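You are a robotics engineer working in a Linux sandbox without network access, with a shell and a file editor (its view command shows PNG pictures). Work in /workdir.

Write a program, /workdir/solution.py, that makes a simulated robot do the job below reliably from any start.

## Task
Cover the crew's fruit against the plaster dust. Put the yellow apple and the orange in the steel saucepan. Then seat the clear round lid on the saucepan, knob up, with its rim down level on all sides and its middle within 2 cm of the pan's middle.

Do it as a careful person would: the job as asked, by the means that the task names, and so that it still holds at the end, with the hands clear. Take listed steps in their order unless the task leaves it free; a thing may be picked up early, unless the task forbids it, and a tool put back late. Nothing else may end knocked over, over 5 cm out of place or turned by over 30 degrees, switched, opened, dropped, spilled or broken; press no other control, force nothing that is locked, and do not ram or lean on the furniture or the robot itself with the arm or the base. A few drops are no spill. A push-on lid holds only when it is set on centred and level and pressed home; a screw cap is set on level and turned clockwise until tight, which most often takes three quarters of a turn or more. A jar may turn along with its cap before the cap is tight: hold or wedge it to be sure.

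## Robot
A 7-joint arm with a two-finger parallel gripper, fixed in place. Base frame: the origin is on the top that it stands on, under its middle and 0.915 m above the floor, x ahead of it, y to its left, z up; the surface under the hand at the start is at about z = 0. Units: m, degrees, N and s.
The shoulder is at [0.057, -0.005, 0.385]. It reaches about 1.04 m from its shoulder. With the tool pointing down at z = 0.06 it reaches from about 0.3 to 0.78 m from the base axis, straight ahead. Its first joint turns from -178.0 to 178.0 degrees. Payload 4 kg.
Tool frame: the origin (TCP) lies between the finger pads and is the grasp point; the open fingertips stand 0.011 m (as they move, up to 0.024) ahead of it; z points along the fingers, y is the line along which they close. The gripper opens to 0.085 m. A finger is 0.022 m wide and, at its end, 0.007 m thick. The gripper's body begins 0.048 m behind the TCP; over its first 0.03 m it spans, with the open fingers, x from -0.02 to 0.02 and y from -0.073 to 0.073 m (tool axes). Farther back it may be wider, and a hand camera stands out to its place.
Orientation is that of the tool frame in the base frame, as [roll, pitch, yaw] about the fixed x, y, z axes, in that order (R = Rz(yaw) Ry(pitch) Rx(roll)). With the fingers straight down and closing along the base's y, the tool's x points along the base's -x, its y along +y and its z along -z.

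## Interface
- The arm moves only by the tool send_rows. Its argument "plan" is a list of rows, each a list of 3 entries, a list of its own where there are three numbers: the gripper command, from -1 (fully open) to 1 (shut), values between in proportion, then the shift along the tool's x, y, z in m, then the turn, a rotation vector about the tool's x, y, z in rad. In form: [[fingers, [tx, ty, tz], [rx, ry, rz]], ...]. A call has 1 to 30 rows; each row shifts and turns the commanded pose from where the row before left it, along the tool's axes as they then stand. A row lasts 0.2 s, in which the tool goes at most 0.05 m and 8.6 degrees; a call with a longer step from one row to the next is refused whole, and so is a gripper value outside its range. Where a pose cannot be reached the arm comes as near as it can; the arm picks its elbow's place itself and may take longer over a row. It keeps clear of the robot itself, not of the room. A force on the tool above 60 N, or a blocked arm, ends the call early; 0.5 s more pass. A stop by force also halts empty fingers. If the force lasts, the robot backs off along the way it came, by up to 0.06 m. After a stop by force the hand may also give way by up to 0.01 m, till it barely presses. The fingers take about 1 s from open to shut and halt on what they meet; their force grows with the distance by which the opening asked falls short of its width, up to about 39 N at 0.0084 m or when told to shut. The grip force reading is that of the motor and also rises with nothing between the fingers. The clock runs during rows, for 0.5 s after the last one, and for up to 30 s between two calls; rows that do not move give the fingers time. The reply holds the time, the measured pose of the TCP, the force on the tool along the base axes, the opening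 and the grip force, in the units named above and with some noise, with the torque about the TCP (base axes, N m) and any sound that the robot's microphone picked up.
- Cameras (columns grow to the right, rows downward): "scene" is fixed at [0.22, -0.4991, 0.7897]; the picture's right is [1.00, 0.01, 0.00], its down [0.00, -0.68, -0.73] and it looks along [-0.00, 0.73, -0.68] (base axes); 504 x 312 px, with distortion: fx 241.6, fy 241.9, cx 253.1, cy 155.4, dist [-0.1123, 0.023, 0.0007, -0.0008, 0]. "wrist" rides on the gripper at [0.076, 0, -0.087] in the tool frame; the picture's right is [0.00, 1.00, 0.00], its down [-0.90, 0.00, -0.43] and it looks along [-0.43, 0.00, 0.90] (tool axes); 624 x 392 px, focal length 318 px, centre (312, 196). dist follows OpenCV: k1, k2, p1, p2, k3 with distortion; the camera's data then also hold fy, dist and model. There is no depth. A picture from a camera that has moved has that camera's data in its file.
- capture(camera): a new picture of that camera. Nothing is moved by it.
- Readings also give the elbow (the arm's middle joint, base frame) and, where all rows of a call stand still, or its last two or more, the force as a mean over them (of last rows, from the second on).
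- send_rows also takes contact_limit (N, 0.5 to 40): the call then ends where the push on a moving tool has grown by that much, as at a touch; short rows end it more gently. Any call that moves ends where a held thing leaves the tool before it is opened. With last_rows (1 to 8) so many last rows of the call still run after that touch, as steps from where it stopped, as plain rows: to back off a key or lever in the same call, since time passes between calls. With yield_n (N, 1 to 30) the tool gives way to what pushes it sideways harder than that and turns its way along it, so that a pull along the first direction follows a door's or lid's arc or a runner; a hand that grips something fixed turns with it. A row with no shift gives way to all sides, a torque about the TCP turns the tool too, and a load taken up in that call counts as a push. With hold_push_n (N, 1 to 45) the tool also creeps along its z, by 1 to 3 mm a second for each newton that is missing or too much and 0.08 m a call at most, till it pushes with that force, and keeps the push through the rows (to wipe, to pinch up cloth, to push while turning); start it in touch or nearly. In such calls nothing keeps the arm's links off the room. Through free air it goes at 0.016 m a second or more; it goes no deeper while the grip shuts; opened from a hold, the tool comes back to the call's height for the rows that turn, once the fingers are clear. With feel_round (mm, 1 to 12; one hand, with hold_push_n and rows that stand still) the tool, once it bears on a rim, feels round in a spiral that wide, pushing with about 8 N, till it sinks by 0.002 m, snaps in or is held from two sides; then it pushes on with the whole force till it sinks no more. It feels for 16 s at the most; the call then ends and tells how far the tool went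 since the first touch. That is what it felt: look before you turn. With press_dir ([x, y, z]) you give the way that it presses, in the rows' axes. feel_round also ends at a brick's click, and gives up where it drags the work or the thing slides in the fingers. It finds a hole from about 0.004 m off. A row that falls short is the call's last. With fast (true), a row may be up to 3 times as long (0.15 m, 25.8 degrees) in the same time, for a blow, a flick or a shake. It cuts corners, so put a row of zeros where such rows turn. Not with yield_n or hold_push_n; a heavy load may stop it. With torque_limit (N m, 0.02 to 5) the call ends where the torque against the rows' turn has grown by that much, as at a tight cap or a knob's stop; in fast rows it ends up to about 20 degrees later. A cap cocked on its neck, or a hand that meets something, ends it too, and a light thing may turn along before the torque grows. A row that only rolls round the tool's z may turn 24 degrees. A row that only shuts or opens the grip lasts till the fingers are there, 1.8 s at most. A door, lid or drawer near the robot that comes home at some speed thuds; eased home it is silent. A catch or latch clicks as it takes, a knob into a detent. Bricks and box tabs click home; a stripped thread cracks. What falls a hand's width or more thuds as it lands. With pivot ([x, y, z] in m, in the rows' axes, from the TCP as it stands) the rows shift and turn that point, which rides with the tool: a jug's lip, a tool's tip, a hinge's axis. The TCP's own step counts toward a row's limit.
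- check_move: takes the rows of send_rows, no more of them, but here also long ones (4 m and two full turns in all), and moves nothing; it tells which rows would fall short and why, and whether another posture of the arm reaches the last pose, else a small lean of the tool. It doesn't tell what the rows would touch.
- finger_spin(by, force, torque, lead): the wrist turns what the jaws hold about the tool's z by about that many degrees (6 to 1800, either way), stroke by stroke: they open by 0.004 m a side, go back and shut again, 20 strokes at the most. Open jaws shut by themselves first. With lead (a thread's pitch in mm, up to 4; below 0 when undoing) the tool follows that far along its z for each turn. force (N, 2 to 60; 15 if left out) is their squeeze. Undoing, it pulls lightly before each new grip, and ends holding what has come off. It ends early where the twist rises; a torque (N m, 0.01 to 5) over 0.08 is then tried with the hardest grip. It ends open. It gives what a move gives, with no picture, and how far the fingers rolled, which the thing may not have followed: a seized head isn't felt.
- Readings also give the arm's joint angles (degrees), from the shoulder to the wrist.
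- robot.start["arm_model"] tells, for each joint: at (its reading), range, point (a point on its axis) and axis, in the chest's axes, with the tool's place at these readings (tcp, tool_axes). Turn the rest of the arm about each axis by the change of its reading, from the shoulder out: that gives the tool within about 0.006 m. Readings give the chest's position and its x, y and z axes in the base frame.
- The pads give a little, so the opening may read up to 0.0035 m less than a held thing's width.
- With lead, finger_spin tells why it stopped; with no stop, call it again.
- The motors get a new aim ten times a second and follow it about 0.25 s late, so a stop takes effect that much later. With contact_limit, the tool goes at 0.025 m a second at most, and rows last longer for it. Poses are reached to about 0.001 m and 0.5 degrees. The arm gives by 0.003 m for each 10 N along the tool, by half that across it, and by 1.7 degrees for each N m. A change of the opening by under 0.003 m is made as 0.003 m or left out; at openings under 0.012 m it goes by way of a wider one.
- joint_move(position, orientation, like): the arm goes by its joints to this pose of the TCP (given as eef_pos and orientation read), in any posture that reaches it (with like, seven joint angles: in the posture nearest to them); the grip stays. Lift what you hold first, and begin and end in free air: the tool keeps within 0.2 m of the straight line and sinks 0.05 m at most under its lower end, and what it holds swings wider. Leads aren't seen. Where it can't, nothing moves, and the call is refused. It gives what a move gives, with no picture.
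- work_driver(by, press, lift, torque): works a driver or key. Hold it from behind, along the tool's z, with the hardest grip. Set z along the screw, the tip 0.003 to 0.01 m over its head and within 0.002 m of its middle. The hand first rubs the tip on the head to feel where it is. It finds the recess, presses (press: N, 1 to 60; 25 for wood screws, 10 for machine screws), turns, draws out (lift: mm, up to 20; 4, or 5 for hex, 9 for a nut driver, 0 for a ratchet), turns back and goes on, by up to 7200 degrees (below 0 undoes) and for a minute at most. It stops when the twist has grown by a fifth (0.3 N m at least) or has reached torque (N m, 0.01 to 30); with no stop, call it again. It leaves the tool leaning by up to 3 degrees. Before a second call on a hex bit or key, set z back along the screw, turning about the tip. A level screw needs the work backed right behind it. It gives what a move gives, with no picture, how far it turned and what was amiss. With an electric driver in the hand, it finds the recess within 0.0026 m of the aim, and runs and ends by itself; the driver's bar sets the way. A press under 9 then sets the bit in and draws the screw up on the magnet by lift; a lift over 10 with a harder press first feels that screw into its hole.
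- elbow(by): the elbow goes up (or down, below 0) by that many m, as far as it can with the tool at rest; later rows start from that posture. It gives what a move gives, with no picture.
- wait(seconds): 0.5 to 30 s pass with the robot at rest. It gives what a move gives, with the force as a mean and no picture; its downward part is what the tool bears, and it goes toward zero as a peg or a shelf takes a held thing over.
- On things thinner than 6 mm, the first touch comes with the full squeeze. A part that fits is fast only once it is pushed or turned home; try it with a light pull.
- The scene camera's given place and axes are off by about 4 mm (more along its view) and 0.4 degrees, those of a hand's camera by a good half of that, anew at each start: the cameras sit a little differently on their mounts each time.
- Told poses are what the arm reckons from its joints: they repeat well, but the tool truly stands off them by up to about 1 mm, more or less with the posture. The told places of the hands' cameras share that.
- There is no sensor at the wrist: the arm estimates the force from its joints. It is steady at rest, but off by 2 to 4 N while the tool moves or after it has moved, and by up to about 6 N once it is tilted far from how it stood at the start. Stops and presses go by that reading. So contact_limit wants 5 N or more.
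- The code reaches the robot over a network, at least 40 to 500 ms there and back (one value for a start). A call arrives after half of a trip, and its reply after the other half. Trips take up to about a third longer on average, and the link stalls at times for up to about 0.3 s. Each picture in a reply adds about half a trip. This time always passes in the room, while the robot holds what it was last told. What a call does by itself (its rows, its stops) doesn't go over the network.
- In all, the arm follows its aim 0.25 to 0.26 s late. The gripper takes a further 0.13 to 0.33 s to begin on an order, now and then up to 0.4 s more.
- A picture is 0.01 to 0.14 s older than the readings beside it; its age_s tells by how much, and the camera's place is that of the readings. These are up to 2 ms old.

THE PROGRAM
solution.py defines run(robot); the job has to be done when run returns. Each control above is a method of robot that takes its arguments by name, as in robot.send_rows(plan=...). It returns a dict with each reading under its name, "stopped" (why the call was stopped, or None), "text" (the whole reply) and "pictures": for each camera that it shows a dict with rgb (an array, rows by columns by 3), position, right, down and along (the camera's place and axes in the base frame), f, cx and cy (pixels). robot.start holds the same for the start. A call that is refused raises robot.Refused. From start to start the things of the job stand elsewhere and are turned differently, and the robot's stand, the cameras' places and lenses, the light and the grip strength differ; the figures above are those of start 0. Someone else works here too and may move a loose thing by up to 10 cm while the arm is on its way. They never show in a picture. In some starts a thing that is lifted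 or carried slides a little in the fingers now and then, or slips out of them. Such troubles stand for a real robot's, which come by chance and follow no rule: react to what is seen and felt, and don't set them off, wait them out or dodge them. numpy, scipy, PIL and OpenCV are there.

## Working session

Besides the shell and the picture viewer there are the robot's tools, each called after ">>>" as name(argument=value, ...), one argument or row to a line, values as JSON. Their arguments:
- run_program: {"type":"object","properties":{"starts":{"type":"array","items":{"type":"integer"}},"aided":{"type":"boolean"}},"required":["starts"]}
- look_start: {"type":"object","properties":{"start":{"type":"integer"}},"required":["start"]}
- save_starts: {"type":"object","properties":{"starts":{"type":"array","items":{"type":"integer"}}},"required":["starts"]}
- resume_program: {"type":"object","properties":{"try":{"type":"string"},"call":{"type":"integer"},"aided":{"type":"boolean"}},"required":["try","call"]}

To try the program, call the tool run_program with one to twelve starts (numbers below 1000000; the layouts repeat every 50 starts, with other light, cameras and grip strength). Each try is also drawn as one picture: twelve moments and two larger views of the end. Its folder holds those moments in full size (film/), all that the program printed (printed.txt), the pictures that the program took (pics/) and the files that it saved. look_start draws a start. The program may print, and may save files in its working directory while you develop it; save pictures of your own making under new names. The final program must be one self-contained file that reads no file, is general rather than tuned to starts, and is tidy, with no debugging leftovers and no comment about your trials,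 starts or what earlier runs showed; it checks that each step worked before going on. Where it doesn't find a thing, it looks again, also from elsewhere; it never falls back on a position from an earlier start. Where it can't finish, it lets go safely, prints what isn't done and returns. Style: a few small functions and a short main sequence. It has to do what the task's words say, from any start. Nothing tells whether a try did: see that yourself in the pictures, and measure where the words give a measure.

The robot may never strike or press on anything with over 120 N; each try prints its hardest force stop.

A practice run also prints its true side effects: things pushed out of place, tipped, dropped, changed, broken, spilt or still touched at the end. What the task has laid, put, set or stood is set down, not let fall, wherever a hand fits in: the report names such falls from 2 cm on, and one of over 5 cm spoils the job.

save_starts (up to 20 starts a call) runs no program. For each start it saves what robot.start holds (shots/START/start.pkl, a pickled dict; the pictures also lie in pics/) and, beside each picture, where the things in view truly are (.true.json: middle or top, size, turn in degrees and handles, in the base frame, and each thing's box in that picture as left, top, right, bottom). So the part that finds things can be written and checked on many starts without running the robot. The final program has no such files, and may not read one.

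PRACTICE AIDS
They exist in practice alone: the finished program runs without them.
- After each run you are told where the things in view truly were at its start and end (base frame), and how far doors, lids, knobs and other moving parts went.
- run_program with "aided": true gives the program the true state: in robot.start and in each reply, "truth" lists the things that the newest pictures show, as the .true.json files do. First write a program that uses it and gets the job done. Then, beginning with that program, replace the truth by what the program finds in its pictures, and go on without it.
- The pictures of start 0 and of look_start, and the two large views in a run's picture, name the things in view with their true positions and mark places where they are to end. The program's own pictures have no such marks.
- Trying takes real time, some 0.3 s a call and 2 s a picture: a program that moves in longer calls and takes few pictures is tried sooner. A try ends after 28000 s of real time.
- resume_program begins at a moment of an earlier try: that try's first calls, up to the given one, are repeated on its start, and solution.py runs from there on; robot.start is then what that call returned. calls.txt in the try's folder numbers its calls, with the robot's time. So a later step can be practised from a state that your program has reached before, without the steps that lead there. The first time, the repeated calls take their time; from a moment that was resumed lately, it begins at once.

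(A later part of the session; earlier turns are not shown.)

View /workdir/dev/m_scene_0.png

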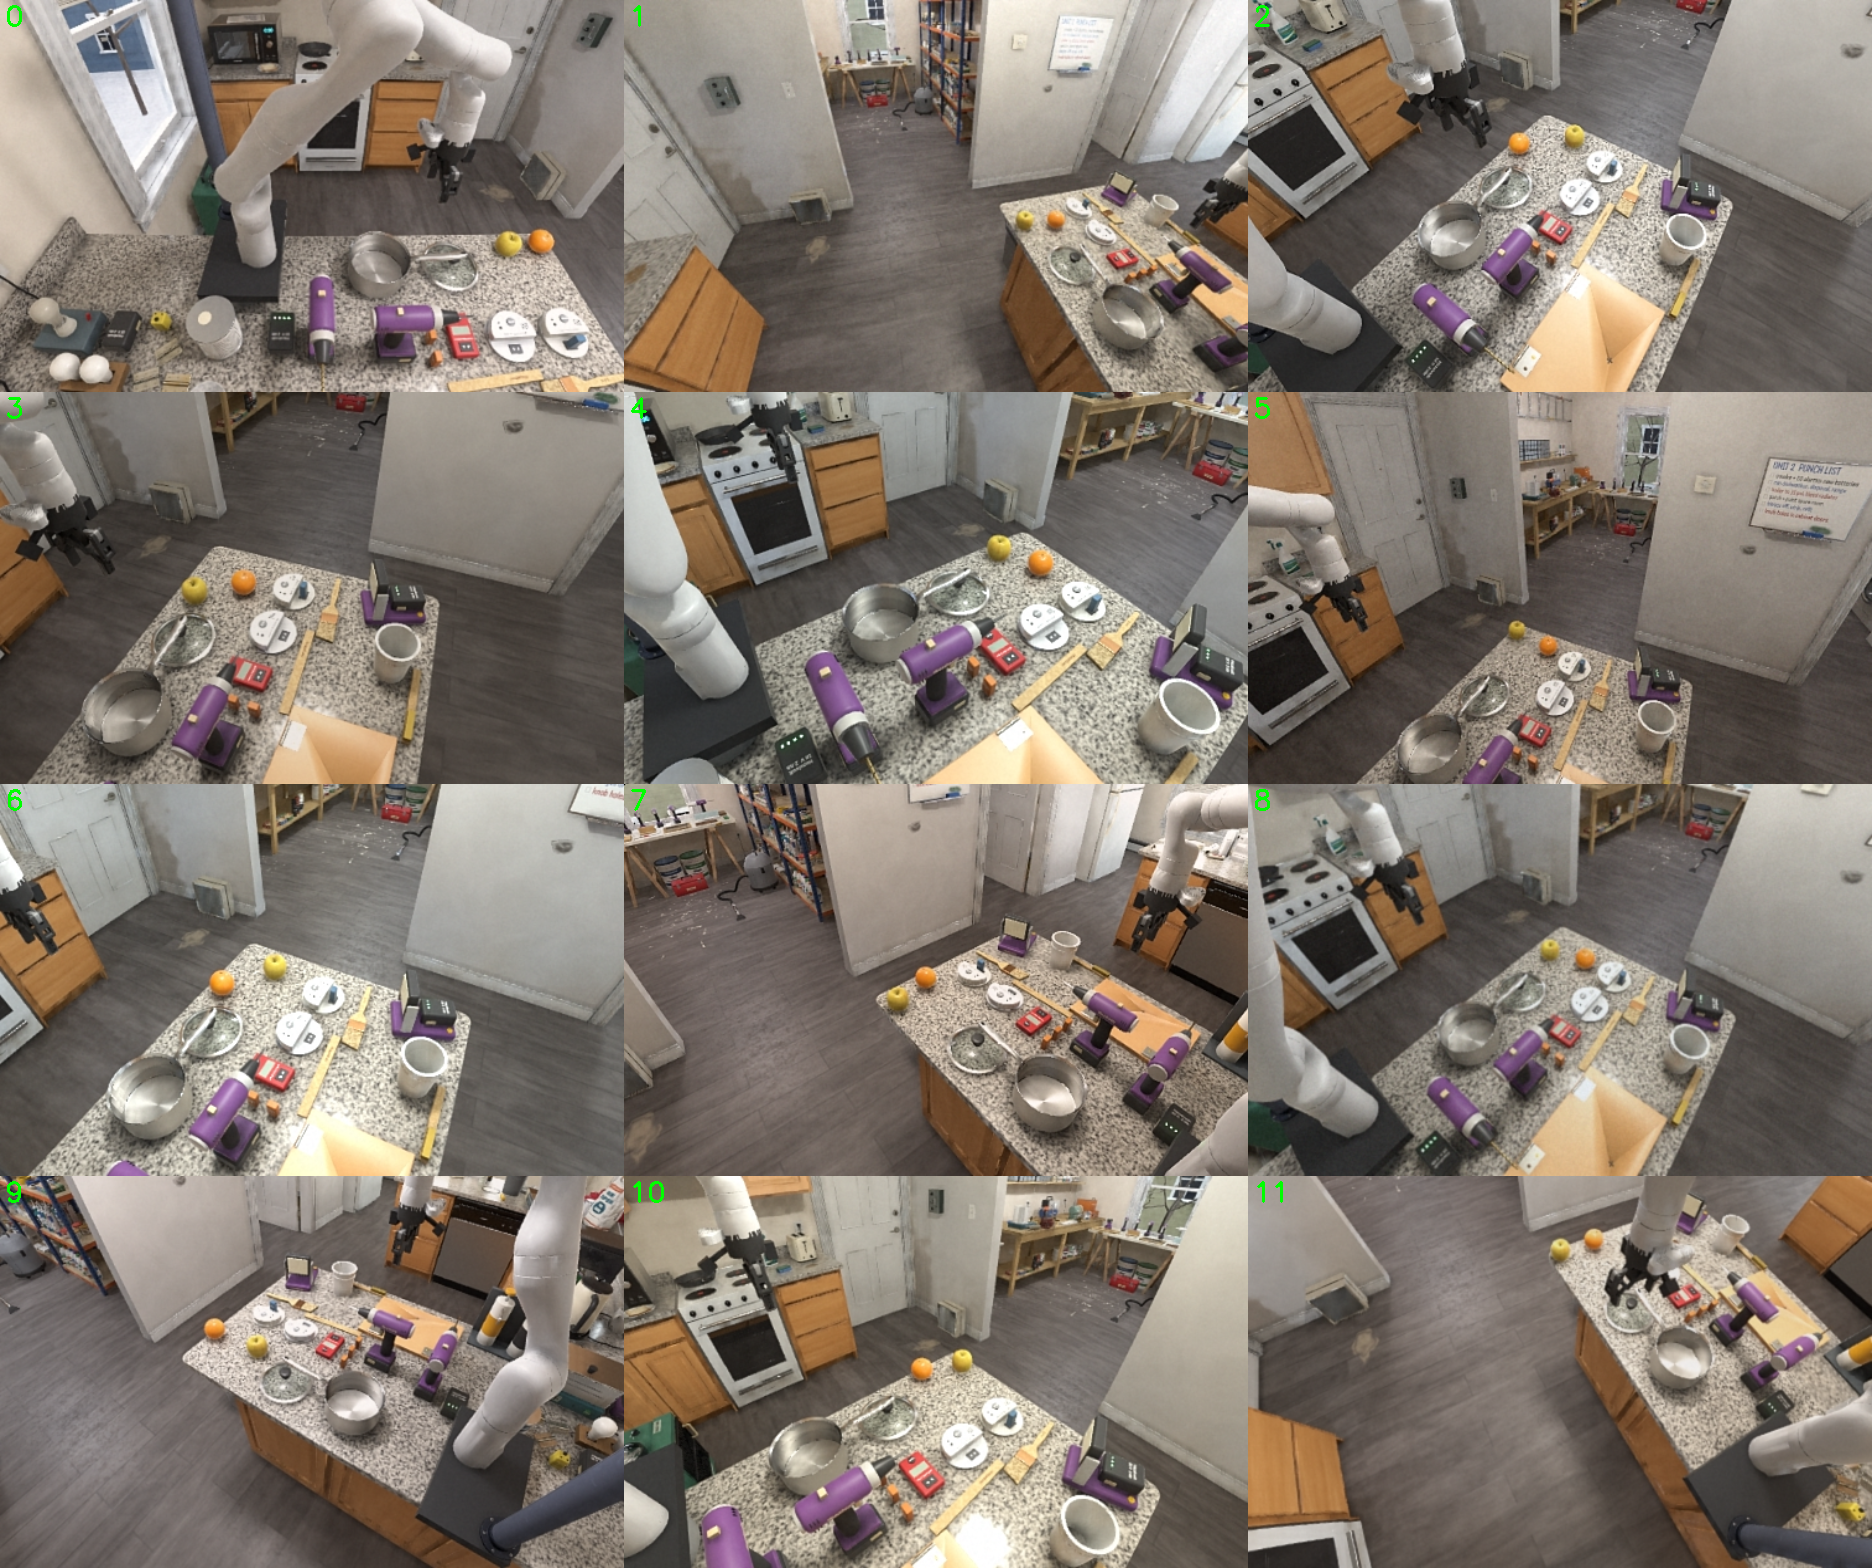

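View /workdir/dev/m_wrist_0.png

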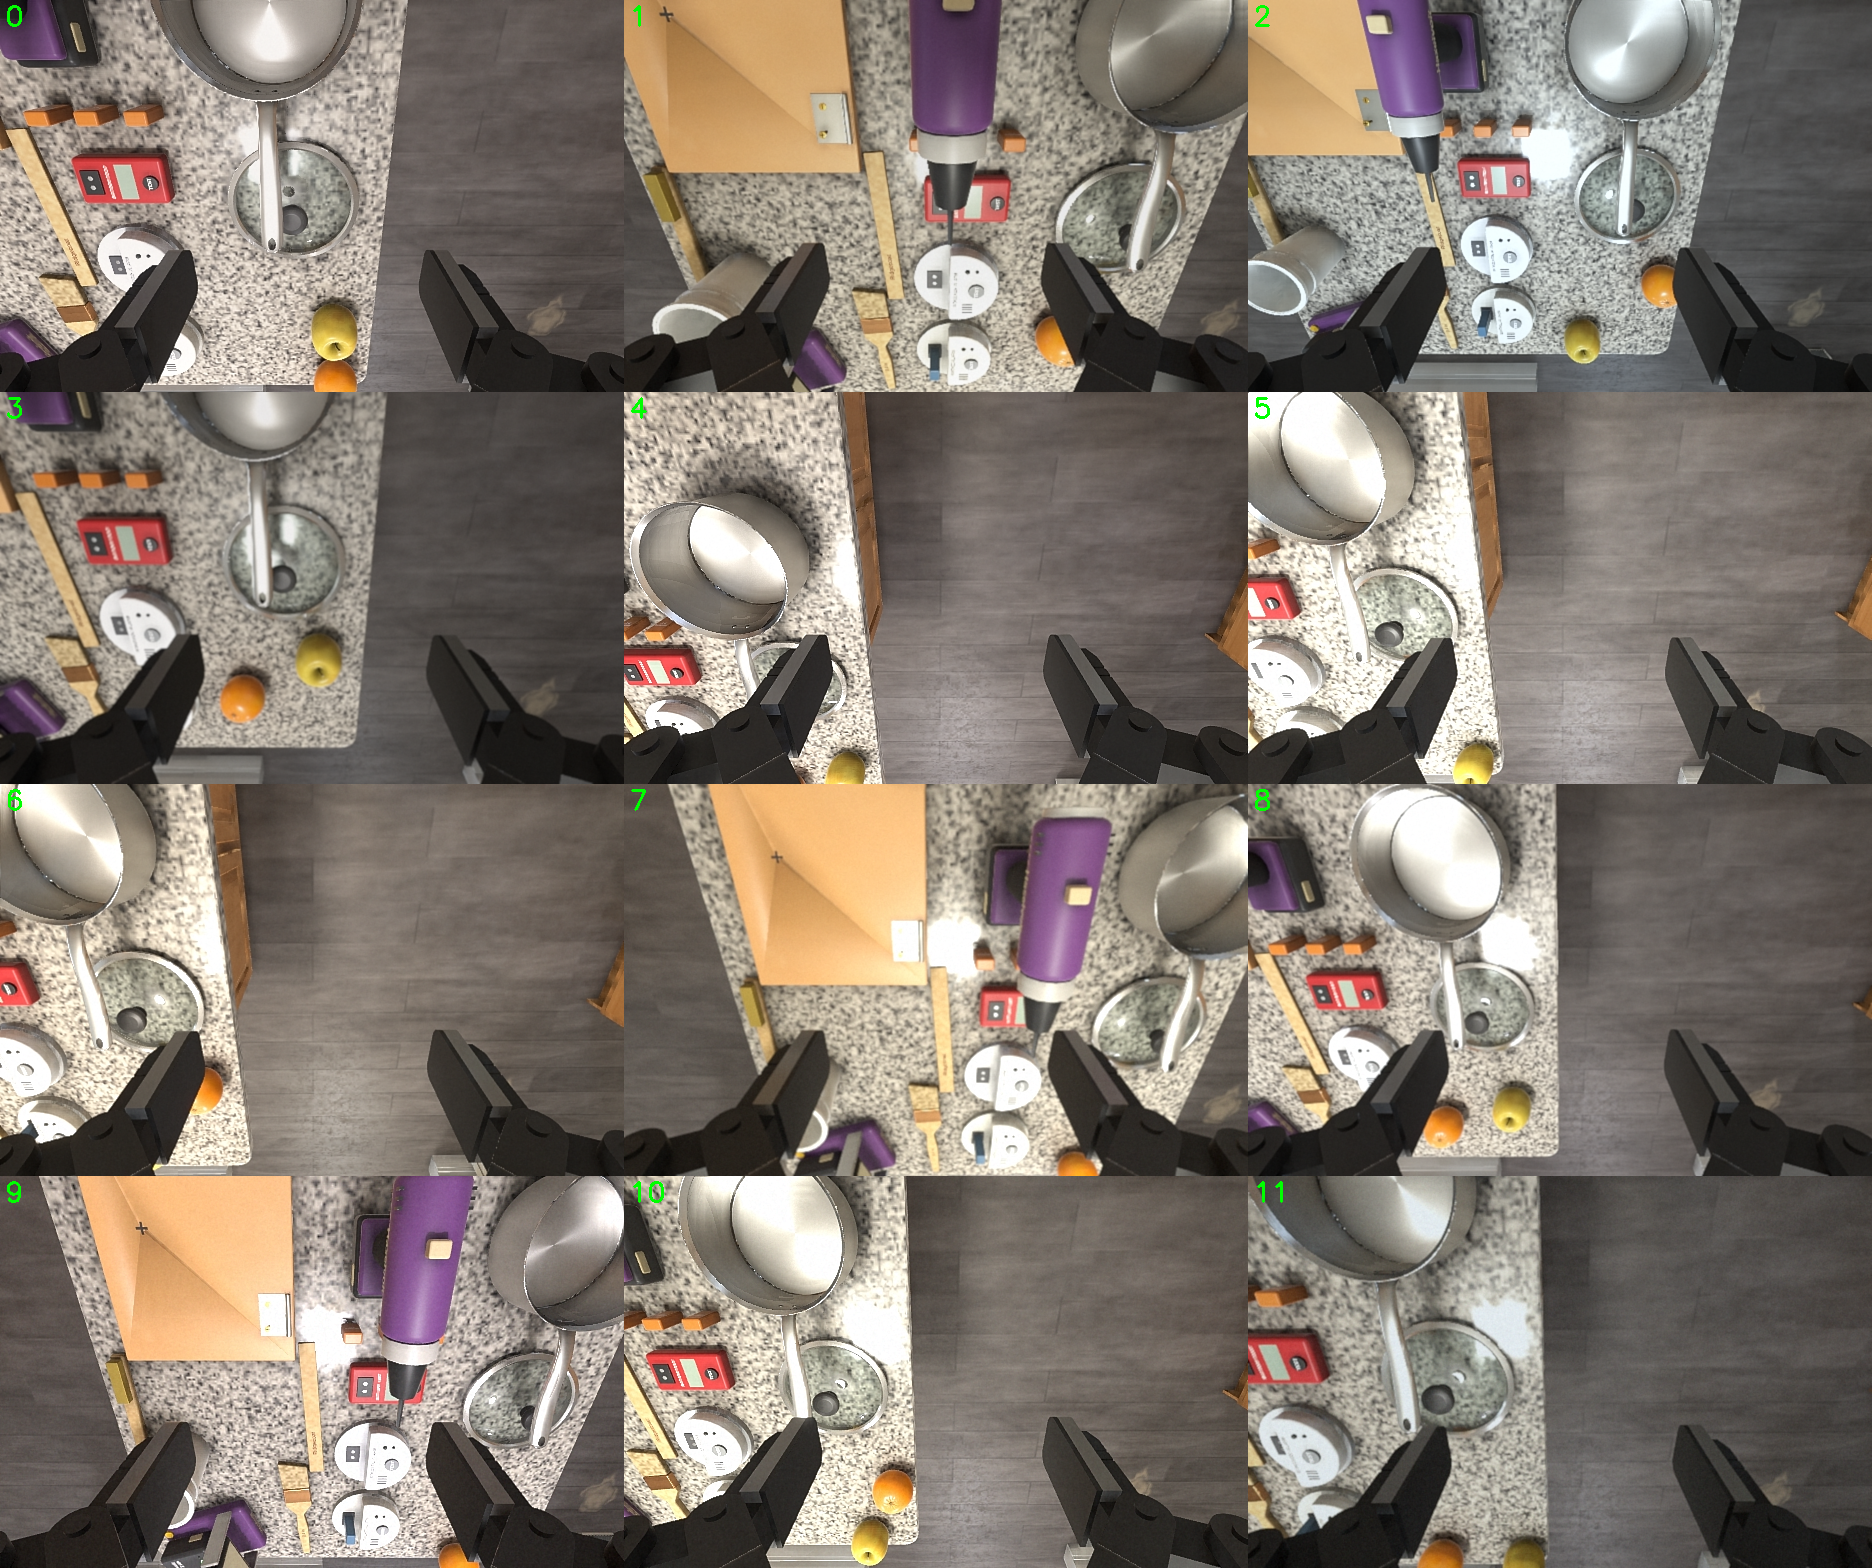

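View /workdir/dev/m_wrist_12.png

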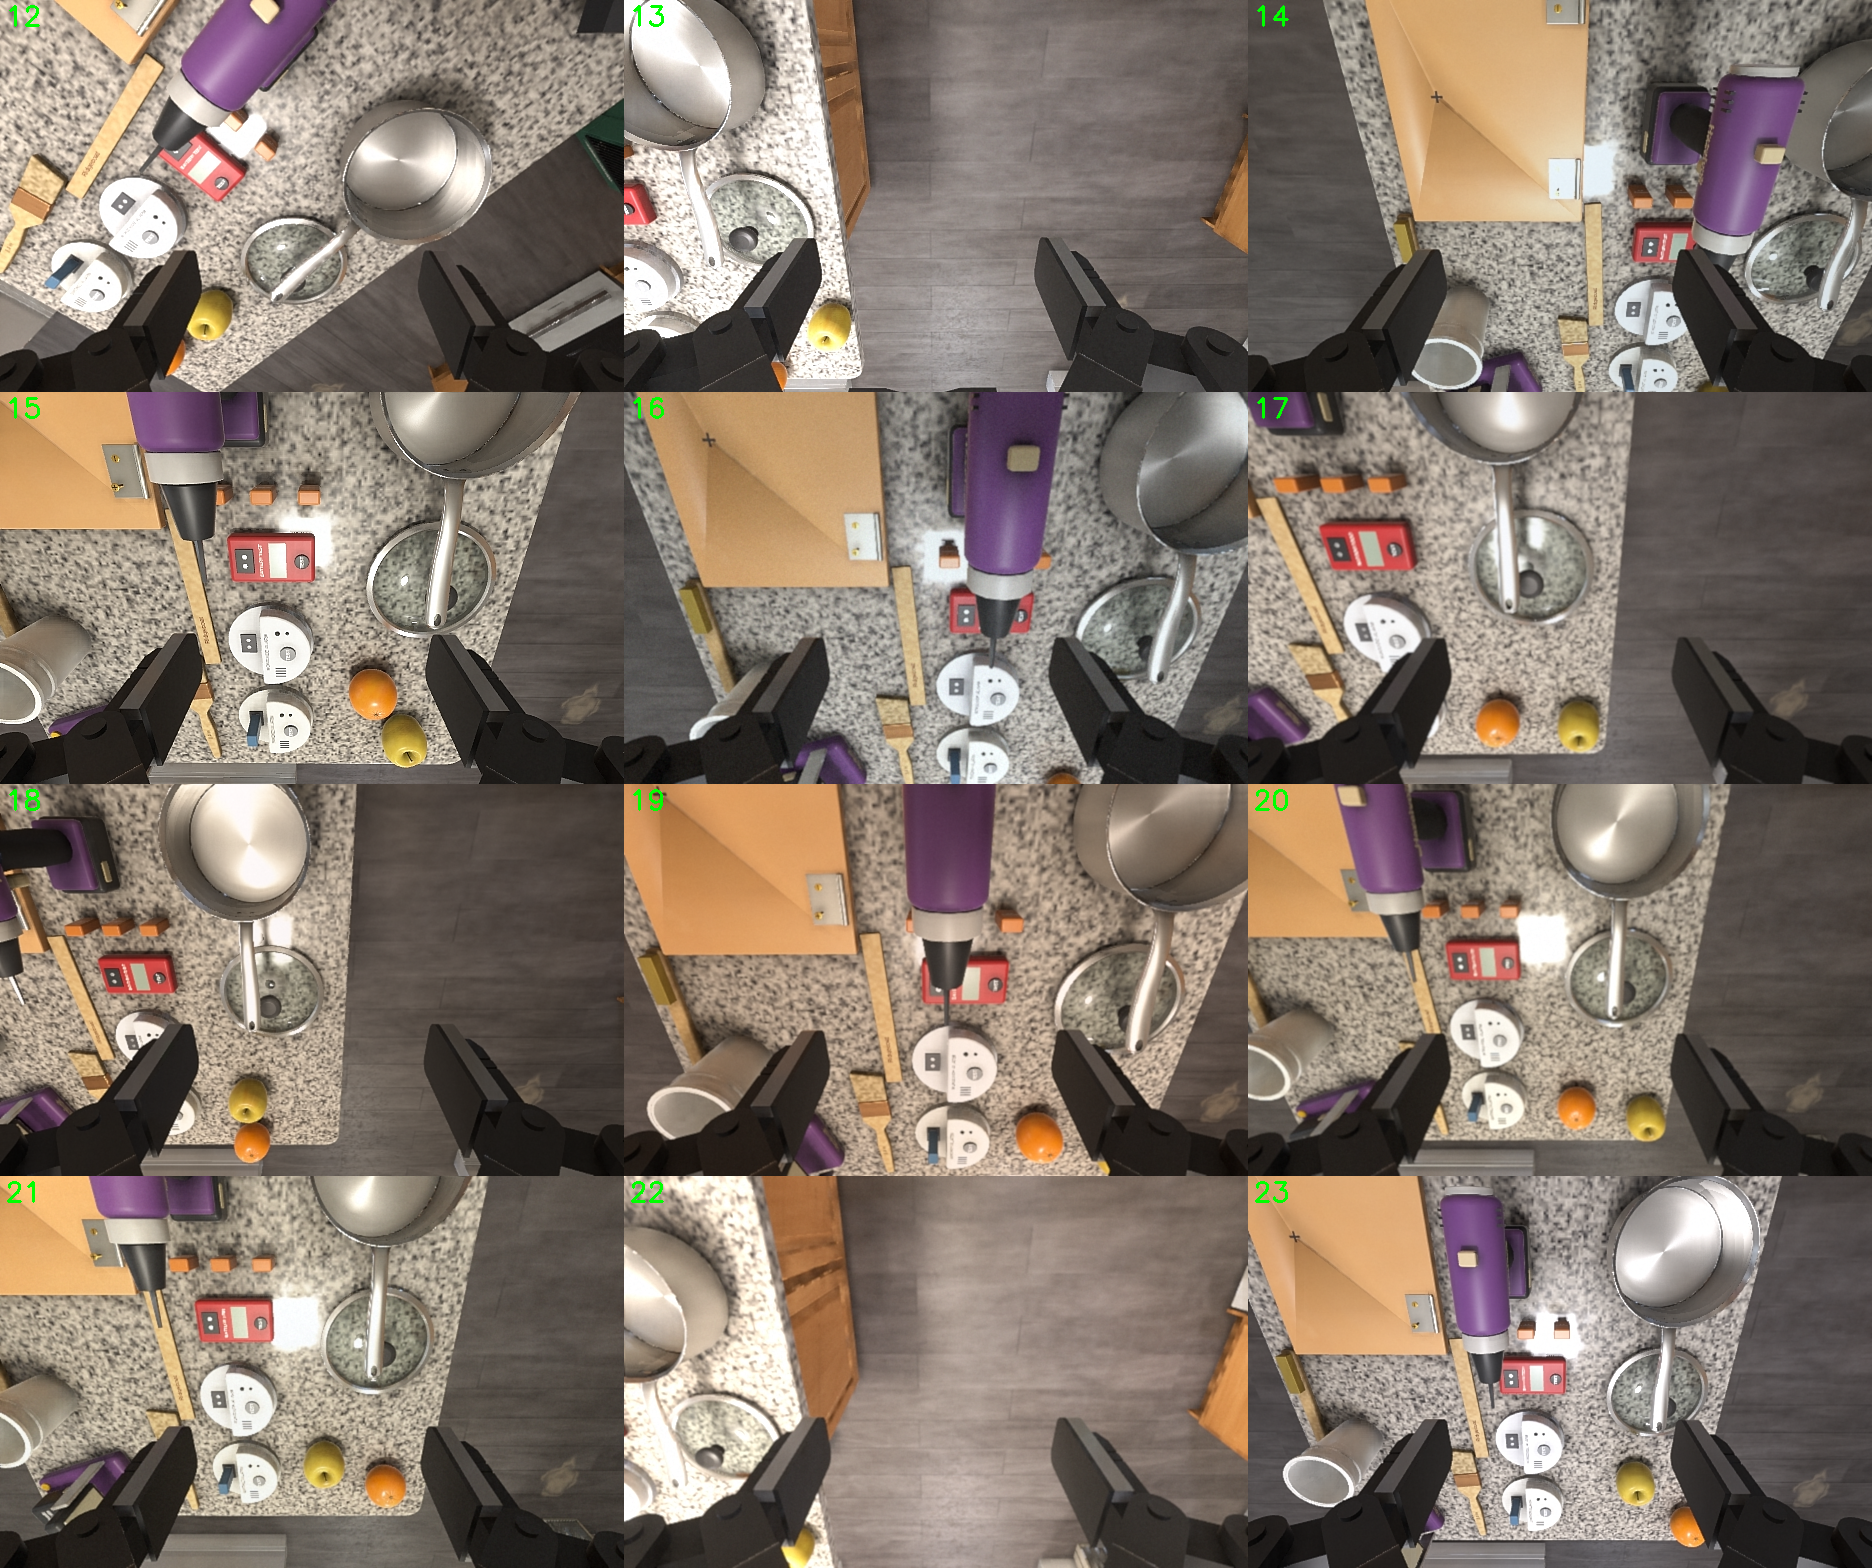

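```bash
cd /workdir; cat > dev/base.py <<'E'
import numpy as np, cv2, pickle, time
from scipy.spatial.transform import Rotation as Rot

def unit(v):
    v=np.asarray(v,float); return v/np.linalg.norm(v)
def frame(z, x):
    z=unit(z); x=np.asarray(x,float); x=unit(x-z*(x@z)); return np.column_stack([x,np.cross(z,x),z])
def pose_of(r):
    return np.array(r['eef_pos']), Rot.from_euler('xyz',r['orientation'],degrees=True).as_matrix()
class Arm:
    def __init__(s,robot):
        s.robot=robot; s.r=robot.start; s.p,s.R=pose_of(s.r); s.g=-1.0
    def rows(s,p,R,step=0.04,ang=7.5):
        rv=Rot.from_matrix(s.R.T@R).as_rotvec()
        n=max(1,int(np.ceil(max(np.linalg.norm(p-s.p)/step,np.degrees(np.linalg.norm(rv))/ang))))
        out=[];Rc=s.R
        for i in range(n):
            out.append([s.g,(Rc.T@(p-s.p)/n).tolist(),(rv/n).tolist()]); Rc=Rc@Rot.from_rotvec(rv/n).as_matrix()
        return out
    def go(s,p,R=None,step=0.04,ang=7.5,**kw):
        p=np.asarray(p,float); R=s.R if R is None else R
        rows=s.rows(p,R,step,ang)
        for i in range(0,len(rows),30):
            t=time.time()
            s.r=s.robot.send_rows(plan=rows[i:i+30],**kw)
            if s.r['stopped']: break
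        s.p,s.R=pose_of(s.r)
        print('go',p.round(3),'->',s.p,'ang err %.2f'%np.degrees(Rot.from_matrix(s.R.T@R).magnitude()),s.r['stopped'],'F',s.r['ft_force'],'open',s.r['opening'],s.r['joint angles'],'t',s.r['t'],list(s.r['pictures']))
        return s.r
    def grip(s,g):
        s.g=g; s.r=s.robot.send_rows(plan=[[g,[0,0,0],[0,0,0]]]); print('grip',g,s.r['opening'],s.r['grasp_force'],s.r['ft_force'],s.r['stopped']); return s.r
CAM_P=np.array([0.076,0,-0.087]); CAM_R=np.array([[0,1,0],[-0.9028,0,-0.4301],[-0.4301,0,0.9028]]).T
def view(pos,target,down):
    """tool pose for camera at pos looking at target"""
    z=unit(np.subtract(target,pos)); d=np.asarray(down,float); d=unit(d-z*(d@z)); C=np.column_stack([np.cross(d,z),d,z])
    R=Rot.from_matrix(C@CAM_R.T).as_matrix(); return np.asarray(pos)-R@CAM_P,R
E
cat dev/base.py > solution.py; cat >> solution.py <<'E'
def run(robot):
    a=Arm(robot)
    print([m for m in dir(robot) if not m.startswith('_')])
    r=a.go([0.45,0.0,0.3]); print(r['text']); print(r.keys())
    print(robot.check_move(plan=[[-1,[-0.5,0,0.1],[0,0,0]]]))
    a.go([0.40,0.0,0.22])
    R=frame([0,0,-1],[0,1,0])
    a.go([0.5,0.05,0.25],R)
    r=robot.capture(camera='wrist'); print(r.keys(), r['text'])
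    a.go([0.64,0.05,0.18],R)
    R=frame([0,-0.5,-0.866],[0,1,0])
    a.go([0.62,0.14,0.16],R)
    R=frame([0,-0.7,-0.7],[0,1,0])
    a.go([0.6,0.2,0.12],R)
    a.go([0.42,0.22,0.12],R)
    a.go([0.55,0.1,0.25],frame([0,0,-1],[0,1,0]))
    a.go([0.6,0.0,0.25],frame([0,0,-1],[1,0,0]))
    a.go([0.75,0.0,0.2],frame([0.7,0,-0.7],[1,0,0]))
    a.go([0.80,0.08,0.1],frame([0.8,0,-0.6],[1,0,0]))
    a.go([0.75,0.0,0.2],frame([0.7,0,-0.7],[1,0,0]))
    a.grip(0); a.grip(1); a.grip(-1)
    r=robot.capture(camera='scene')
E
```

```text
(no output)
```

>>> run_program(
  starts=[0],
  aided=true,
)

```text
start 0: the program ran to its end; ended at 29 s after 18 calls; force stops 0; side effects: none; picture: runs/004_start0/film.png
truly, at the start (base frame, m): apple middle [0.857, 0.081, 0.033], turned 122.0 degrees; saucepan top [0.4, 0.0, 0.005], turned 0.0 degrees; orange middle [0.98, 0.086, 0.036], turned 103.0 degrees; saucepan lid middle [0.64, 0.02, 0.029], turned -180.0 degrees; saucepan middle [0.483, 0.0, 0.049], turned 0.0 degrees; cordless driver chuck middle [0.497, -0.23, 0.19], turned to -0.0 degrees (shut 0.0, open 360.0); cordless driver direction switch middle [0.388, -0.23, 0.222], slid to 0.0 (shut 0.0, open 0.012); cordless driver middle [0.409, -0.23, 0.131], turned -90.0 degrees; nine-volt battery middle [0.515, -0.15, 0.023], turned -90.0 degrees; battery tester button middle [0.6, -0.16, 0.027], slid to -0.0 (shut 0.0, open 0.003); cordless drill direction switch middle [0.23, -0.188, 0.222], slid to 0.0 (shut 0.0, open 0.012); nine-volt battery middle [0.515, -0.205, 0.023], turned -90.0 degrees; battery tester middle [0.6, -0.2, 0.014], turned -180.0 degrees; battery pack middle [0.414, -0.23, 0.023], turned -90.0 degrees; cordless drill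 middle [0.23, -0.209, 0.131], turned -180.0 degrees; monoxide alarm test button middle [0.74, -0.182, 0.039], slid to -0.0 (shut 0.0, open 0.003)
truly, at the end (base frame, m): apple middle [0.857, 0.081, 0.033], turned 122.0 degrees; saucepan top [0.4, 0.0, 0.005], turned 0.0 degrees; orange middle [0.98, 0.086, 0.036], turned 103.0 degrees; saucepan lid middle [0.64, 0.02, 0.029], turned -180.0 degrees; monoxide alarm test button middle [0.74, -0.182, 0.039], slid to -0.0 (shut 0.0, open 0.003); monoxide alarm middle [0.74, -0.21, 0.018], turned 180.0 degrees; smoke alarm test button middle [0.9, -0.182, 0.039], slid to -0.0 (shut 0.0, open 0.003); smoke alarm middle [0.9, -0.21, 0.018], turned 180.0 degrees; battery tester middle [0.6, -0.2, 0.014], turned -180.0 degrees; nine-volt battery middle [0.9, -0.244, 0.038], turned 180.0 degrees; cordless driver chuck middle [0.497, -0.23, 0.19], turned to -0.0 degrees (shut 0.0, open 360.0); nine-volt battery middle [0.515, -0.205, 0.023], turned -90.0 degrees; saucepan middle [0.483, 0.0, 0.049], turned 0.0 degrees; stir stick middle [0.66, -0.315, 0.004], turned -176.0 degrees; nine-volt battery middle [0.515, -0.26, 0.023], turned -90.0 degrees; paint brush middle [0.882, -0.339, 0.007], turned -174.0 degrees
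truly, parts that move: cordless driver chuck turns from 0 (shut) to 360 (open) degrees: -0 at the start, -0 to -0 on the way, -0 at the end; cordless driver direction switch slides from 0 (shut) to 12 (open) mm: 0 at the start, 0 to 0 on the way, 0 at the end; battery tester button slides from 0 (shut) to 3 (open) mm: -0 at the start, -0 to -0 on the way, -0 at the end; cordless drill direction switch slides from 0 (shut) to 12 (open) mm: 0 at the start, 0 to 0 on the way, 0 at the end; monoxide alarm test button slides from 0 (shut) to 3 (open) mm: -0 at the start, -0 to -0 on the way, -0 at the end; cordless drill chuck turns from 0 (shut) to 360 (open) degrees: -0 at the start, -0 to -0 on the way, -0 at the end; smoke alarm test button slides from 0 (shut) to 3 (open) mm: -0 at the start, -0 to -0 on the way, -0 at the end
[0.0, 0.0, -1.0], 'now': -0.0, 'shut_open': [0.0, 0.003]}, {'name': 'nine-volt battery', 'centre': [0.515, -0.205, 0.023], 'size': [0.026, 0.017, 0.046], 'yaw': -90.0, 'tilt': 0, 'foot_top_z': [0.0, 0.046]}, {'name': 'battery pack', 'centre': [0.414, -0.23, 0.023], 'size': [0.066, 0.098, 0.045], 'yaw': -90.0, 'tilt': 180, 'foot_top_z': [0.0, 0.045]}, {'name': 'battery tester', 'centre': [0.6, -0.2, 0.014], 'size': [0.065, 0.115, 0.027], 'yaw': -180.0, 'tilt': 0, 'foot_top_z': [0.0, 0.027]}, {'name': 'nine-volt battery', 'centre': [0.515, -0.26, 0.023], 'size': [0.026, 0.017, 0.046], 'yaw': -90.0, 'tilt': 0, 'foot_top_z': [0.0, 0.046]}], 'pictures': {}}
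go [0.4  0.   0.22] -> [0.3995 0.0006 0.2195] ang err 0.22 None F [1.1, -2.3, 1.2] open 0.0851 [-42.0, 34.2, -59.3, 120.5, 40.5, 48.1, 138.0] t 2.5 []
go [0.5  0.05 0.25] -> [0.5003 0.0499 0.2498] ang err 0.00 None F [1.0, -2.4, 1.4] open 0.0851 [-15.9, 32.4, -33.1, 99.8, 21.2, 54.1, 64.3] t 5.6 []
dict_keys(['stopped', 'text', 'taken', 'truth', 'pictures']) taken
go [0.64 0.05 0.18] -> [0.6401 0.0501 0.1792] ang err 0.22 None F [0.4, -1.8, 0.1] open 0.0851 [-9.1, 52.8, -28.1, 72.8, 25.4, 60.6, 68.2] t 7.2 []
go [0.62 0.14 0.16] -> [0.62   0.1394 0.1608] ang err 0.20 None F [-0.1, -3.1, 2.0] open 0.0851 [22.0, 61.0, -12.8, 61.3, 37.6, 78.3, 45.7] t 8.8 []
go [0.6  0.2  0.12] -> [0.6006 0.1994 0.1195] ang err 0.43 None F [1.2, -3.0, 2.8] open 0.0851 [35.5, 76.3, -7.0, 42.3, 40.2, 94.4, 41.6] t 10.7 []
go [0.42 0.22 0.12] -> [0.4197 0.2199 0.1192] ang err 0.23 None F [3.1, -3.5, 1.6] open 0.0851 [44.1, 62.8, -11.9, 79.2, 35.9, 81.8, 17.5] t 13.1 []
go [0.55 0.1  0.25] -> [0.5493 0.1016 0.2509] ang err 0.35 None F [0.5, -1.5, 0.9] open 0.0851 [-6.0, 37.7, -29.2, 88.4, 20.7, 59.1, 61.3] t 15.6 []
go [0.6  0.   0.25] -> [ 0.6001 -0.0011  0.2499] ang err 0.22 None F [0.6, -0.5, -0.3] open 0.0851 [-3.1, 39.4, -5.0, 79.5, 3.6, 61.4, -2.7] t 19.5 []
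go [0.75 0.   0.2 ] -> [7.499e-01 1.000e-04 2.008e-01] ang err 0.41 None F [2.0, -1.1, -1.4] open 0.0851 [0.7, 45.1, 1.4, 101.7, 5.5, -12.1, -6.1] t 21.5 []
go [0.8  0.08 0.1 ] -> [0.8004 0.0802 0.0997] ang err 0.34 None F [0.9, -1.6, -0.6] open 0.0851 [16.1, 63.4, 11.1, 93.9, -5.9, -28.6, -9.1] t 22.9 []
go [0.75 0.   0.2 ] -> [ 0.7485 -0.0012  0.199 ] ang err 0.35 None F [2.7, -2.9, -1.2] open 0.0851 [2.0, 45.1, 3.3, 102.1, 7.6, -12.5, -8.6] t 24.3 []
grip 0 0.0429 0.0 [1.9, -1.8, -1.9] None
grip 1 0.0 28.9 [2.5, 0.3, -1.1] None
grip -1 0.0851 0.1 [2.4, 0.4, -1.2] None
```

```bash
cd /workdir; cut -c1-400 runs/004_start0/printed.txt | head -30; cat runs/004_start0/calls.txt | cut -c1-200 | head -8; ls runs/004_start0 runs/004_start0/*/
cat dev/base.py > solution.py; cat >> solution.py <<'E'
def run(robot):
    a=Arm(robot)
    def cap(): return robot.capture(camera='wrist')
    print(robot.check_move(plan=[[-1,[-0.5,0,0.1],[0,0,0]]])['text'])
    a.go([0.40,0.0,0.22]);cap()
    R=frame([0,0,-1],[0,1,0])
    a.go([0.5,0.05,0.25],R);cap()
    a.go([0.64,0.03,0.14],R);cap()
    R=frame([0,-0.5,-0.866],[0,1,0])
    a.go([0.62,0.10,0.12],R);cap()
    R=frame([0,-0.9,-0.43],[0,0,-1])
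    a.go([0.6,0.25,0.2],frame([0,-0.7,-0.7],[0,1,0]))
    a.go([0.6,0.22,0.06],frame([0,-1,-0.2],[0,0,1]));cap()
    a.go([0.45,0.22,0.06],frame([0,-1,-0.2],[0,0,1]));cap()
    a.go([0.55,0.1,0.25],frame([0,0,-1],[0,1,0]))
    a.go([0.6,0.0,0.25],frame([0,0,-1],[1,0,0]));cap()
    a.go([0.75,0.0,0.2],frame([0.7,0,-0.7],[1,0,0]));cap()
    a.go([0.80,0.08,0.08],frame([0.8,0,-0.6],[1,0,0]));cap()
    a.go([0.75,0.0,0.2],frame([0.7,0,-0.7],[1,0,0]))
    a.grip(0);cap(); a.grip(1);cap(); a.grip(-1)
    r=robot.capture(camera='scene')
E
```

```text
['Refused', 'start']
go [0.45 0.   0.3 ] -> [ 0.4501 -0.0007  0.3005] ang err 0.22 None F [1.9, -1.4, 2.0] open 0.0851 [-44.0, 32.4, -65.1, 104.8, 32.7, 64.1, 147.2] t 1.2 []
t: 1.2
eef_pos: [0.4501, -0.0007, 0.3005]
orientation: [-180.0, 0.2, 179.9]
ft_force: [1.9, -1.4, 2.0]
moment: [0.09, 0.12, -0.03]
opening: 0.0851
grasp_force: 0.1
joint angles: [-44.0, 32.4, -65.1, 104.8, 32.7, 64.1, 147.2]
elbow: [0.2119, -0.1599, 0.7432]
joints allow a turn about the tool's z of: [360.0, -70.0]
chest position: [-0.0001, -0.0002, 0.3847]
chest axes: [[1.0, 0.0, 0.0], [0.0, 1.0, 0.0], [0.0, 0.0, 1.0]]
dict_keys(['stopped', 'text', 't', 'eef_pos', 'orientation', 'ft_force', 'moment', 'opening', 'grasp_force', 'joint angles', 'elbow', "joints allow a turn about the tool's z of", 'chest position', 'chest axes', 'truth', 'pictures'])
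{'stopped': None, 'text': 'would fall short: row 1 (row 1: joint 7 at its end (1 is at the shoulder); short by 0.178 m and 0.0 degrees; no clear posture reaches the last pose from here)', 'would fall short': 'row 1 (row 1: joint 7 at its end (1 is at the shoulder); short by 0.178 m and 0.0 degrees; no clear posture reaches the last pose from here)', 'truth': [{'name': 'apple', 'centre': [0.857, 0.
go [0.4  0.   0.22] -> [0.3995 0.0006 0.2195] ang err 0.22 None F [1.1, -2.3, 1.2] open 0.0851 [-42.0, 34.2, -59.3, 120.5, 40.5, 48.1, 138.0] t 2.5 []
go [0.5  0.05 0.25] -> [0.5003 0.0499 0.2498] ang err 0.00 None F [1.0, -2.4, 1.4] open 0.0851 [-15.9, 32.4, -33.1, 99.8, 21.2, 54.1, 64.3] t 5.6 []
dict_keys(['stopped', 'text', 'taken', 'truth', 'pictures']) taken
go [0.64 0.05 0.18] -> [0.6401 0.0501 0.1792] ang err 0.22 None F [0.4, -1.8, 0.1] open 0.0851 [-9.1, 52.8, -28.1, 72.8, 25.4, 60.6, 68.2] t 7.2 []
go [0.62 0.14 0.16] -> [0.62   0.1394 0.1608] ang err 0.20 None F [-0.1, -3.1, 2.0] open 0.0851 [22.0, 61.0, -12.8, 61.3, 37.6, 78.3, 45.7] t 8.8 []
go [0.6  0.2  0.12] -> [0.6006 0.1994 0.1195] ang err 0.43 None F [1.2, -3.0, 2.8] open 0.0851 [35.5, 76.3, -7.0, 42.3, 40.2, 94.4, 41.6] t 10.7 []
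go [0.42 0.22 0.12] -> [0.4197 0.2199 0.1192] ang err 0.23 None F [3.1, -3.5, 1.6] open 0.0851 [44.1, 62.8, -11.9, 79.2, 35.9, 81.8, 17.5] t 13.1 []
go [0.55 0.1  0.25] -> [0.5493 0.1016 0.2509] ang err 0.35 None F [0.5, -1.5, 0.9] open 0.0851 [-6.0, 37.7, -29.2, 88.4, 20.7, 59.1, 61.3] t 15.6 []
go [0.6  0.   0.25] -> [ 0.6001 -0.0011  0.2499] ang err 0.22 None F [0.6, -0.5, -0.3] open 0.0851 [-3.1, 39.4, -5.0, 79.5, 3.6, 61.4, -2.7] t 19.5 []
go [0.75 0.   0.2 ] -> [7.499e-01 1.000e-04 2.008e-01] ang err 0.41 None F [2.0, -1.1, -1.4] open 0.0851 [0.7, 45.1, 1.4, 101.7, 5.5, -12.1, -6.1] t 21.5 []
go [0.8  0.08 0.1 ] -> [0.8004 0.0802 0.0997] ang err 0.34 None F [0.9, -1.6, -0.6] open 0.0851 [16.1, 63.4, 11.1, 93.9, -5.9, -28.6, -9.1] t 22.9 []
go [0.75 0.   0.2 ] -> [ 0.7485 -0.0012  0.199 ] ang err 0.35 None F [2.7, -2.9, -1.2] open 0.0851 [2.0, 45.1, 3.3, 102.1, 7.6, -12.5, -8.6] t 24.3 []
grip 0 0.0429 0.0 [1.9, -1.8, -1.9] None
grip 1 0.0 28.9 [2.5, 0.3, -1.1] None
1 1.2 s send_rows
2 1.2 s check_move
3 2.5 s send_rows
4 5.6 s send_rows
5 5.7 s capture
6 7.2 s send_rows
7 8.8 s send_rows
8 10.7 s send_rows
runs/004_start0:
calls.txt
film
film.png
pics
printed.txt
solution.py

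runs/004_start0/film/:
00_0s.png
01_6s.png
02_6s.png
03_11s.png
04_11s.png
05_20s.png
06_20s.png
07_26s.png
08_26s.png
09_29s.png
10_29s.png
11_29s.png

runs/004_start0/pics/:
000_scene.json
000_scene.png
000_wrist.json
000_wrist.png
006_wrist.json
006_wrist.png
022_scene.json
022_scene.png
```

>>> run_program(
  starts=[0],
)

```text
start 0: the program ran to its end; ended at 36 s after 28 calls; force stops 0; side effects: none; picture: runs/005_start0/film.png
truly, at the start (base frame, m): apple middle [0.857, 0.081, 0.033], turned 122.0 degrees; saucepan top [0.4, 0.0, 0.005], turned 0.0 degrees; orange middle [0.98, 0.086, 0.036], turned 103.0 degrees; saucepan lid middle [0.64, 0.02, 0.029], turned -180.0 degrees; saucepan middle [0.483, 0.0, 0.049], turned 0.0 degrees; cordless driver chuck middle [0.497, -0.23, 0.19], turned to -0.0 degrees (shut 0.0, open 360.0); cordless driver direction switch middle [0.388, -0.23, 0.222], slid to 0.0 (shut 0.0, open 0.012); cordless driver middle [0.409, -0.23, 0.131], turned -90.0 degrees; nine-volt battery middle [0.515, -0.15, 0.023], turned -90.0 degrees; battery tester button middle [0.6, -0.16, 0.027], slid to -0.0 (shut 0.0, open 0.003); cordless drill direction switch middle [0.23, -0.188, 0.222], slid to 0.0 (shut 0.0, open 0.012); nine-volt battery middle [0.515, -0.205, 0.023], turned -90.0 degrees; battery tester middle [0.6, -0.2, 0.014], turned -180.0 degrees; battery pack middle [0.414, -0.23, 0.023], turned -90.0 degrees; cordless drill middle [0.23, -0.209, 0.131], turned -180.0 degrees; monoxide alarm test button middle [0.74, -0.182, 0.039], slid to -0.0 (shut 0.0, open 0.003)
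truly, at the end (base frame, m): apple middle [0.857, 0.081, 0.033], turned 122.0 degrees; saucepan top [0.4, 0.0, 0.005], turned 0.0 degrees; orange middle [0.98, 0.086, 0.036], turned 103.0 degrees; saucepan lid middle [0.64, 0.02, 0.029], turned -180.0 degrees; monoxide alarm test button middle [0.74, -0.182, 0.039], slid to -0.0 (shut 0.0, open 0.003); monoxide alarm middle [0.74, -0.21, 0.018], turned 180.0 degrees; smoke alarm test button middle [0.9, -0.182, 0.039], slid to -0.0 (shut 0.0, open 0.003); smoke alarm middle [0.9, -0.21, 0.018], turned 180.0 degrees; battery tester middle [0.6, -0.2, 0.014], turned -180.0 degrees; nine-volt battery middle [0.9, -0.244, 0.038], turned 180.0 degrees; cordless driver chuck middle [0.497, -0.23, 0.19], turned to -0.0 degrees (shut 0.0, open 360.0); nine-volt battery middle [0.515, -0.205, 0.023], turned -90.0 degrees; saucepan middle [0.483, 0.0, 0.049], turned 0.0 degrees; stir stick middle [0.66, -0.315, 0.004], turned -176.0 degrees; nine-volt battery middle [0.515, -0.26, 0.023], turned -90.0 degrees; paint brush middle [0.882, -0.339, 0.007], turned -174.0 degrees
truly, parts that move: cordless driver chuck turns from 0 (shut) to 360 (open) degrees: -0 at the start, -0 to -0 on the way, -0 at the end; cordless driver direction switch slides from 0 (shut) to 12 (open) mm: 0 at the start, 0 to 0 on the way, 0 at the end; battery tester button slides from 0 (shut) to 3 (open) mm: -0 at the start, -0 to -0 on the way, -0 at the end; cordless drill direction switch slides from 0 (shut) to 12 (open) mm: 0 at the start, 0 to 0 on the way, 0 at the end; monoxide alarm test button slides from 0 (shut) to 3 (open) mm: -0 at the start, -0 to -0 on the way, -0 at the end; cordless drill chuck turns from 0 (shut) to 360 (open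) degrees: -0 at the start, -0 to -0 on the way, -0 at the end; smoke alarm test button slides from 0 (shut) to 3 (open) mm: -0 at the start, -0 to -0 on the way, -0 at the end; cordless driver trigger slides from 0 (shut) to 7 (open) mm: -0 at the start, -0 to -0 on the way, -0 at the end
would fall short: row 1 (row 1: joint 4, 7 at its end (1 is at the shoulder); short by 0.252 m and 0.0 degrees; no clear posture reaches the last pose from here)
go [0.4  0.   0.22] -> [ 0.3998 -0.0007  0.2201] ang err 0.14 None F [2.4, -1.5, 0.9] open 0.0851 [-42.4, 34.3, -59.6, 120.5, 40.6, 48.2, 138.0] t 1.6 []
go [0.5  0.05 0.25] -> [0.4999 0.0508 0.2498] ang err 0.37 None F [-0.2, -1.0, -0.5] open 0.0851 [-16.0, 32.6, -33.5, 99.7, 21.3, 54.4, 64.3] t 4.6 []
go [0.64 0.03 0.14] -> [0.6407 0.0293 0.1395] ang err 0.37 None F [1.1, -0.8, 1.7] open 0.0851 [-10.5, 55.9, -26.8, 74.3, 27.1, 56.2, 68.6] t 6.3 []
go [0.62 0.1  0.12] -> [0.6201 0.0993 0.1214] ang err 0.20 None F [1.7, -2.6, 1.1] open 0.0851 [19.3, 62.1, -10.5, 67.0, 38.7, 70.8, 44.9] t 7.8 []
go [0.6  0.25 0.2 ] -> [0.5992 0.2506 0.1999] ang err 0.10 None F [1.6, -3.7, 1.7] open 0.0851 [39.8, 76.0, -5.6, 26.7, 38.8, 108.0, 49.3] t 9.5 []
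go [0.6  0.22 0.06] -> [0.6002 0.2272 0.094 ] ang err 43.77 None F [2.9, -3.6, 2.4] open 0.0851 [47.9, 104.8, 25.6, 3.0, 36.2, 116.0, -79.7] t 13.9 []
go [0.45 0.22 0.06] -> [0.4495 0.2203 0.0608] ang err 0.20 None F [4.4, -4.4, 2.5] open 0.0851 [60.3, 98.4, 26.4, 34.5, 18.5, 112.7, -140.4] t 16.0 []
go [0.55 0.1  0.25] -> [0.5498 0.0992 0.2497] ang err 0.45 None F [1.5, -1.2, 0.3] open 0.0851 [-17.4, 44.6, -50.6, 87.9, 36.4, 64.9, 49.1] t 22.2 []
go [0.6  0.   0.25] -> [0.6013 0.0008 0.2512] ang err 0.30 None F [1.4, -1.3, 1.4] open 0.0851 [-14.8, 42.4, -27.1, 78.5, 20.1, 64.1, -15.2] t 25.2 []
go [0.75 0.   0.2 ] -> [7.498e-01 5.000e-04 2.008e-01] ang err 0.50 None F [2.5, -1.2, -1.2] open 0.0851 [9.4, 45.5, 14.5, 101.9, 33.3, -14.4, -38.7] t 27.4 []
go [0.8  0.08 0.08] -> [0.8011 0.0789 0.0798] ang err 0.20 None F [2.9, -1.7, -0.2] open 0.0851 [26.0, 68.8, 27.4, 93.3, 7.2, -30.5, -35.5] t 28.9 []
go [0.75 0.   0.2 ] -> [7.489e-01 2.000e-04 2.004e-01] ang err 0.14 None F [1.1, -0.8, -1.9] open 0.0851 [8.4, 45.4, 13.1, 102.0, 31.2, -13.9, -36.4] t 30.5 []
grip 0 0.0429 0.0 [1.2, -1.0, -1.8] None
grip 1 0.0 28.7 [1.2, -0.9, -1.6] None
grip -1 0.0851 0.0 [1.1, -0.7, -1.7] None
```

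```bash
cd /workdir; cat > dev/m.py <<'E'
import sys,cv2,numpy as np,os
out=sys.argv[1]; cols=int(sys.argv[2]); ims=[]
for f in sys.argv[3:]:
    im=cv2.resize(cv2.imread(f),(624,392)); cv2.putText(im,os.path.basename(f)[:-4],(5,20),0,0.6,(0,255,0),2); ims.append(im)
while len(ims)%cols: ims.append(np.zeros_like(ims[0]))
cv2.imwrite(out,np.vstack([np.hstack(ims[i:i+cols]) for i in range(0,len(ims),cols)]))
E
ls runs/005_start0/pics/*.png; python3 dev/m.py dev/v.png 3 $(ls runs/005_start0/pics/*.png | tail -n +3)
```

```text
runs/005_start0/pics/000_scene.png
runs/005_start0/pics/000_wrist.png
runs/005_start0/pics/003_wrist.png
runs/005_start0/pics/005_wrist.png
runs/005_start0/pics/008_wrist.png
runs/005_start0/pics/010_wrist.png
runs/005_start0/pics/014_wrist.png
runs/005_start0/pics/016_wrist.png
runs/005_start0/pics/020_wrist.png
runs/005_start0/pics/023_wrist.png
runs/005_start0/pics/025_wrist.png
runs/005_start0/pics/028_wrist.png
runs/005_start0/pics/031_wrist.png
runs/005_start0/pics/033_scene.png
```

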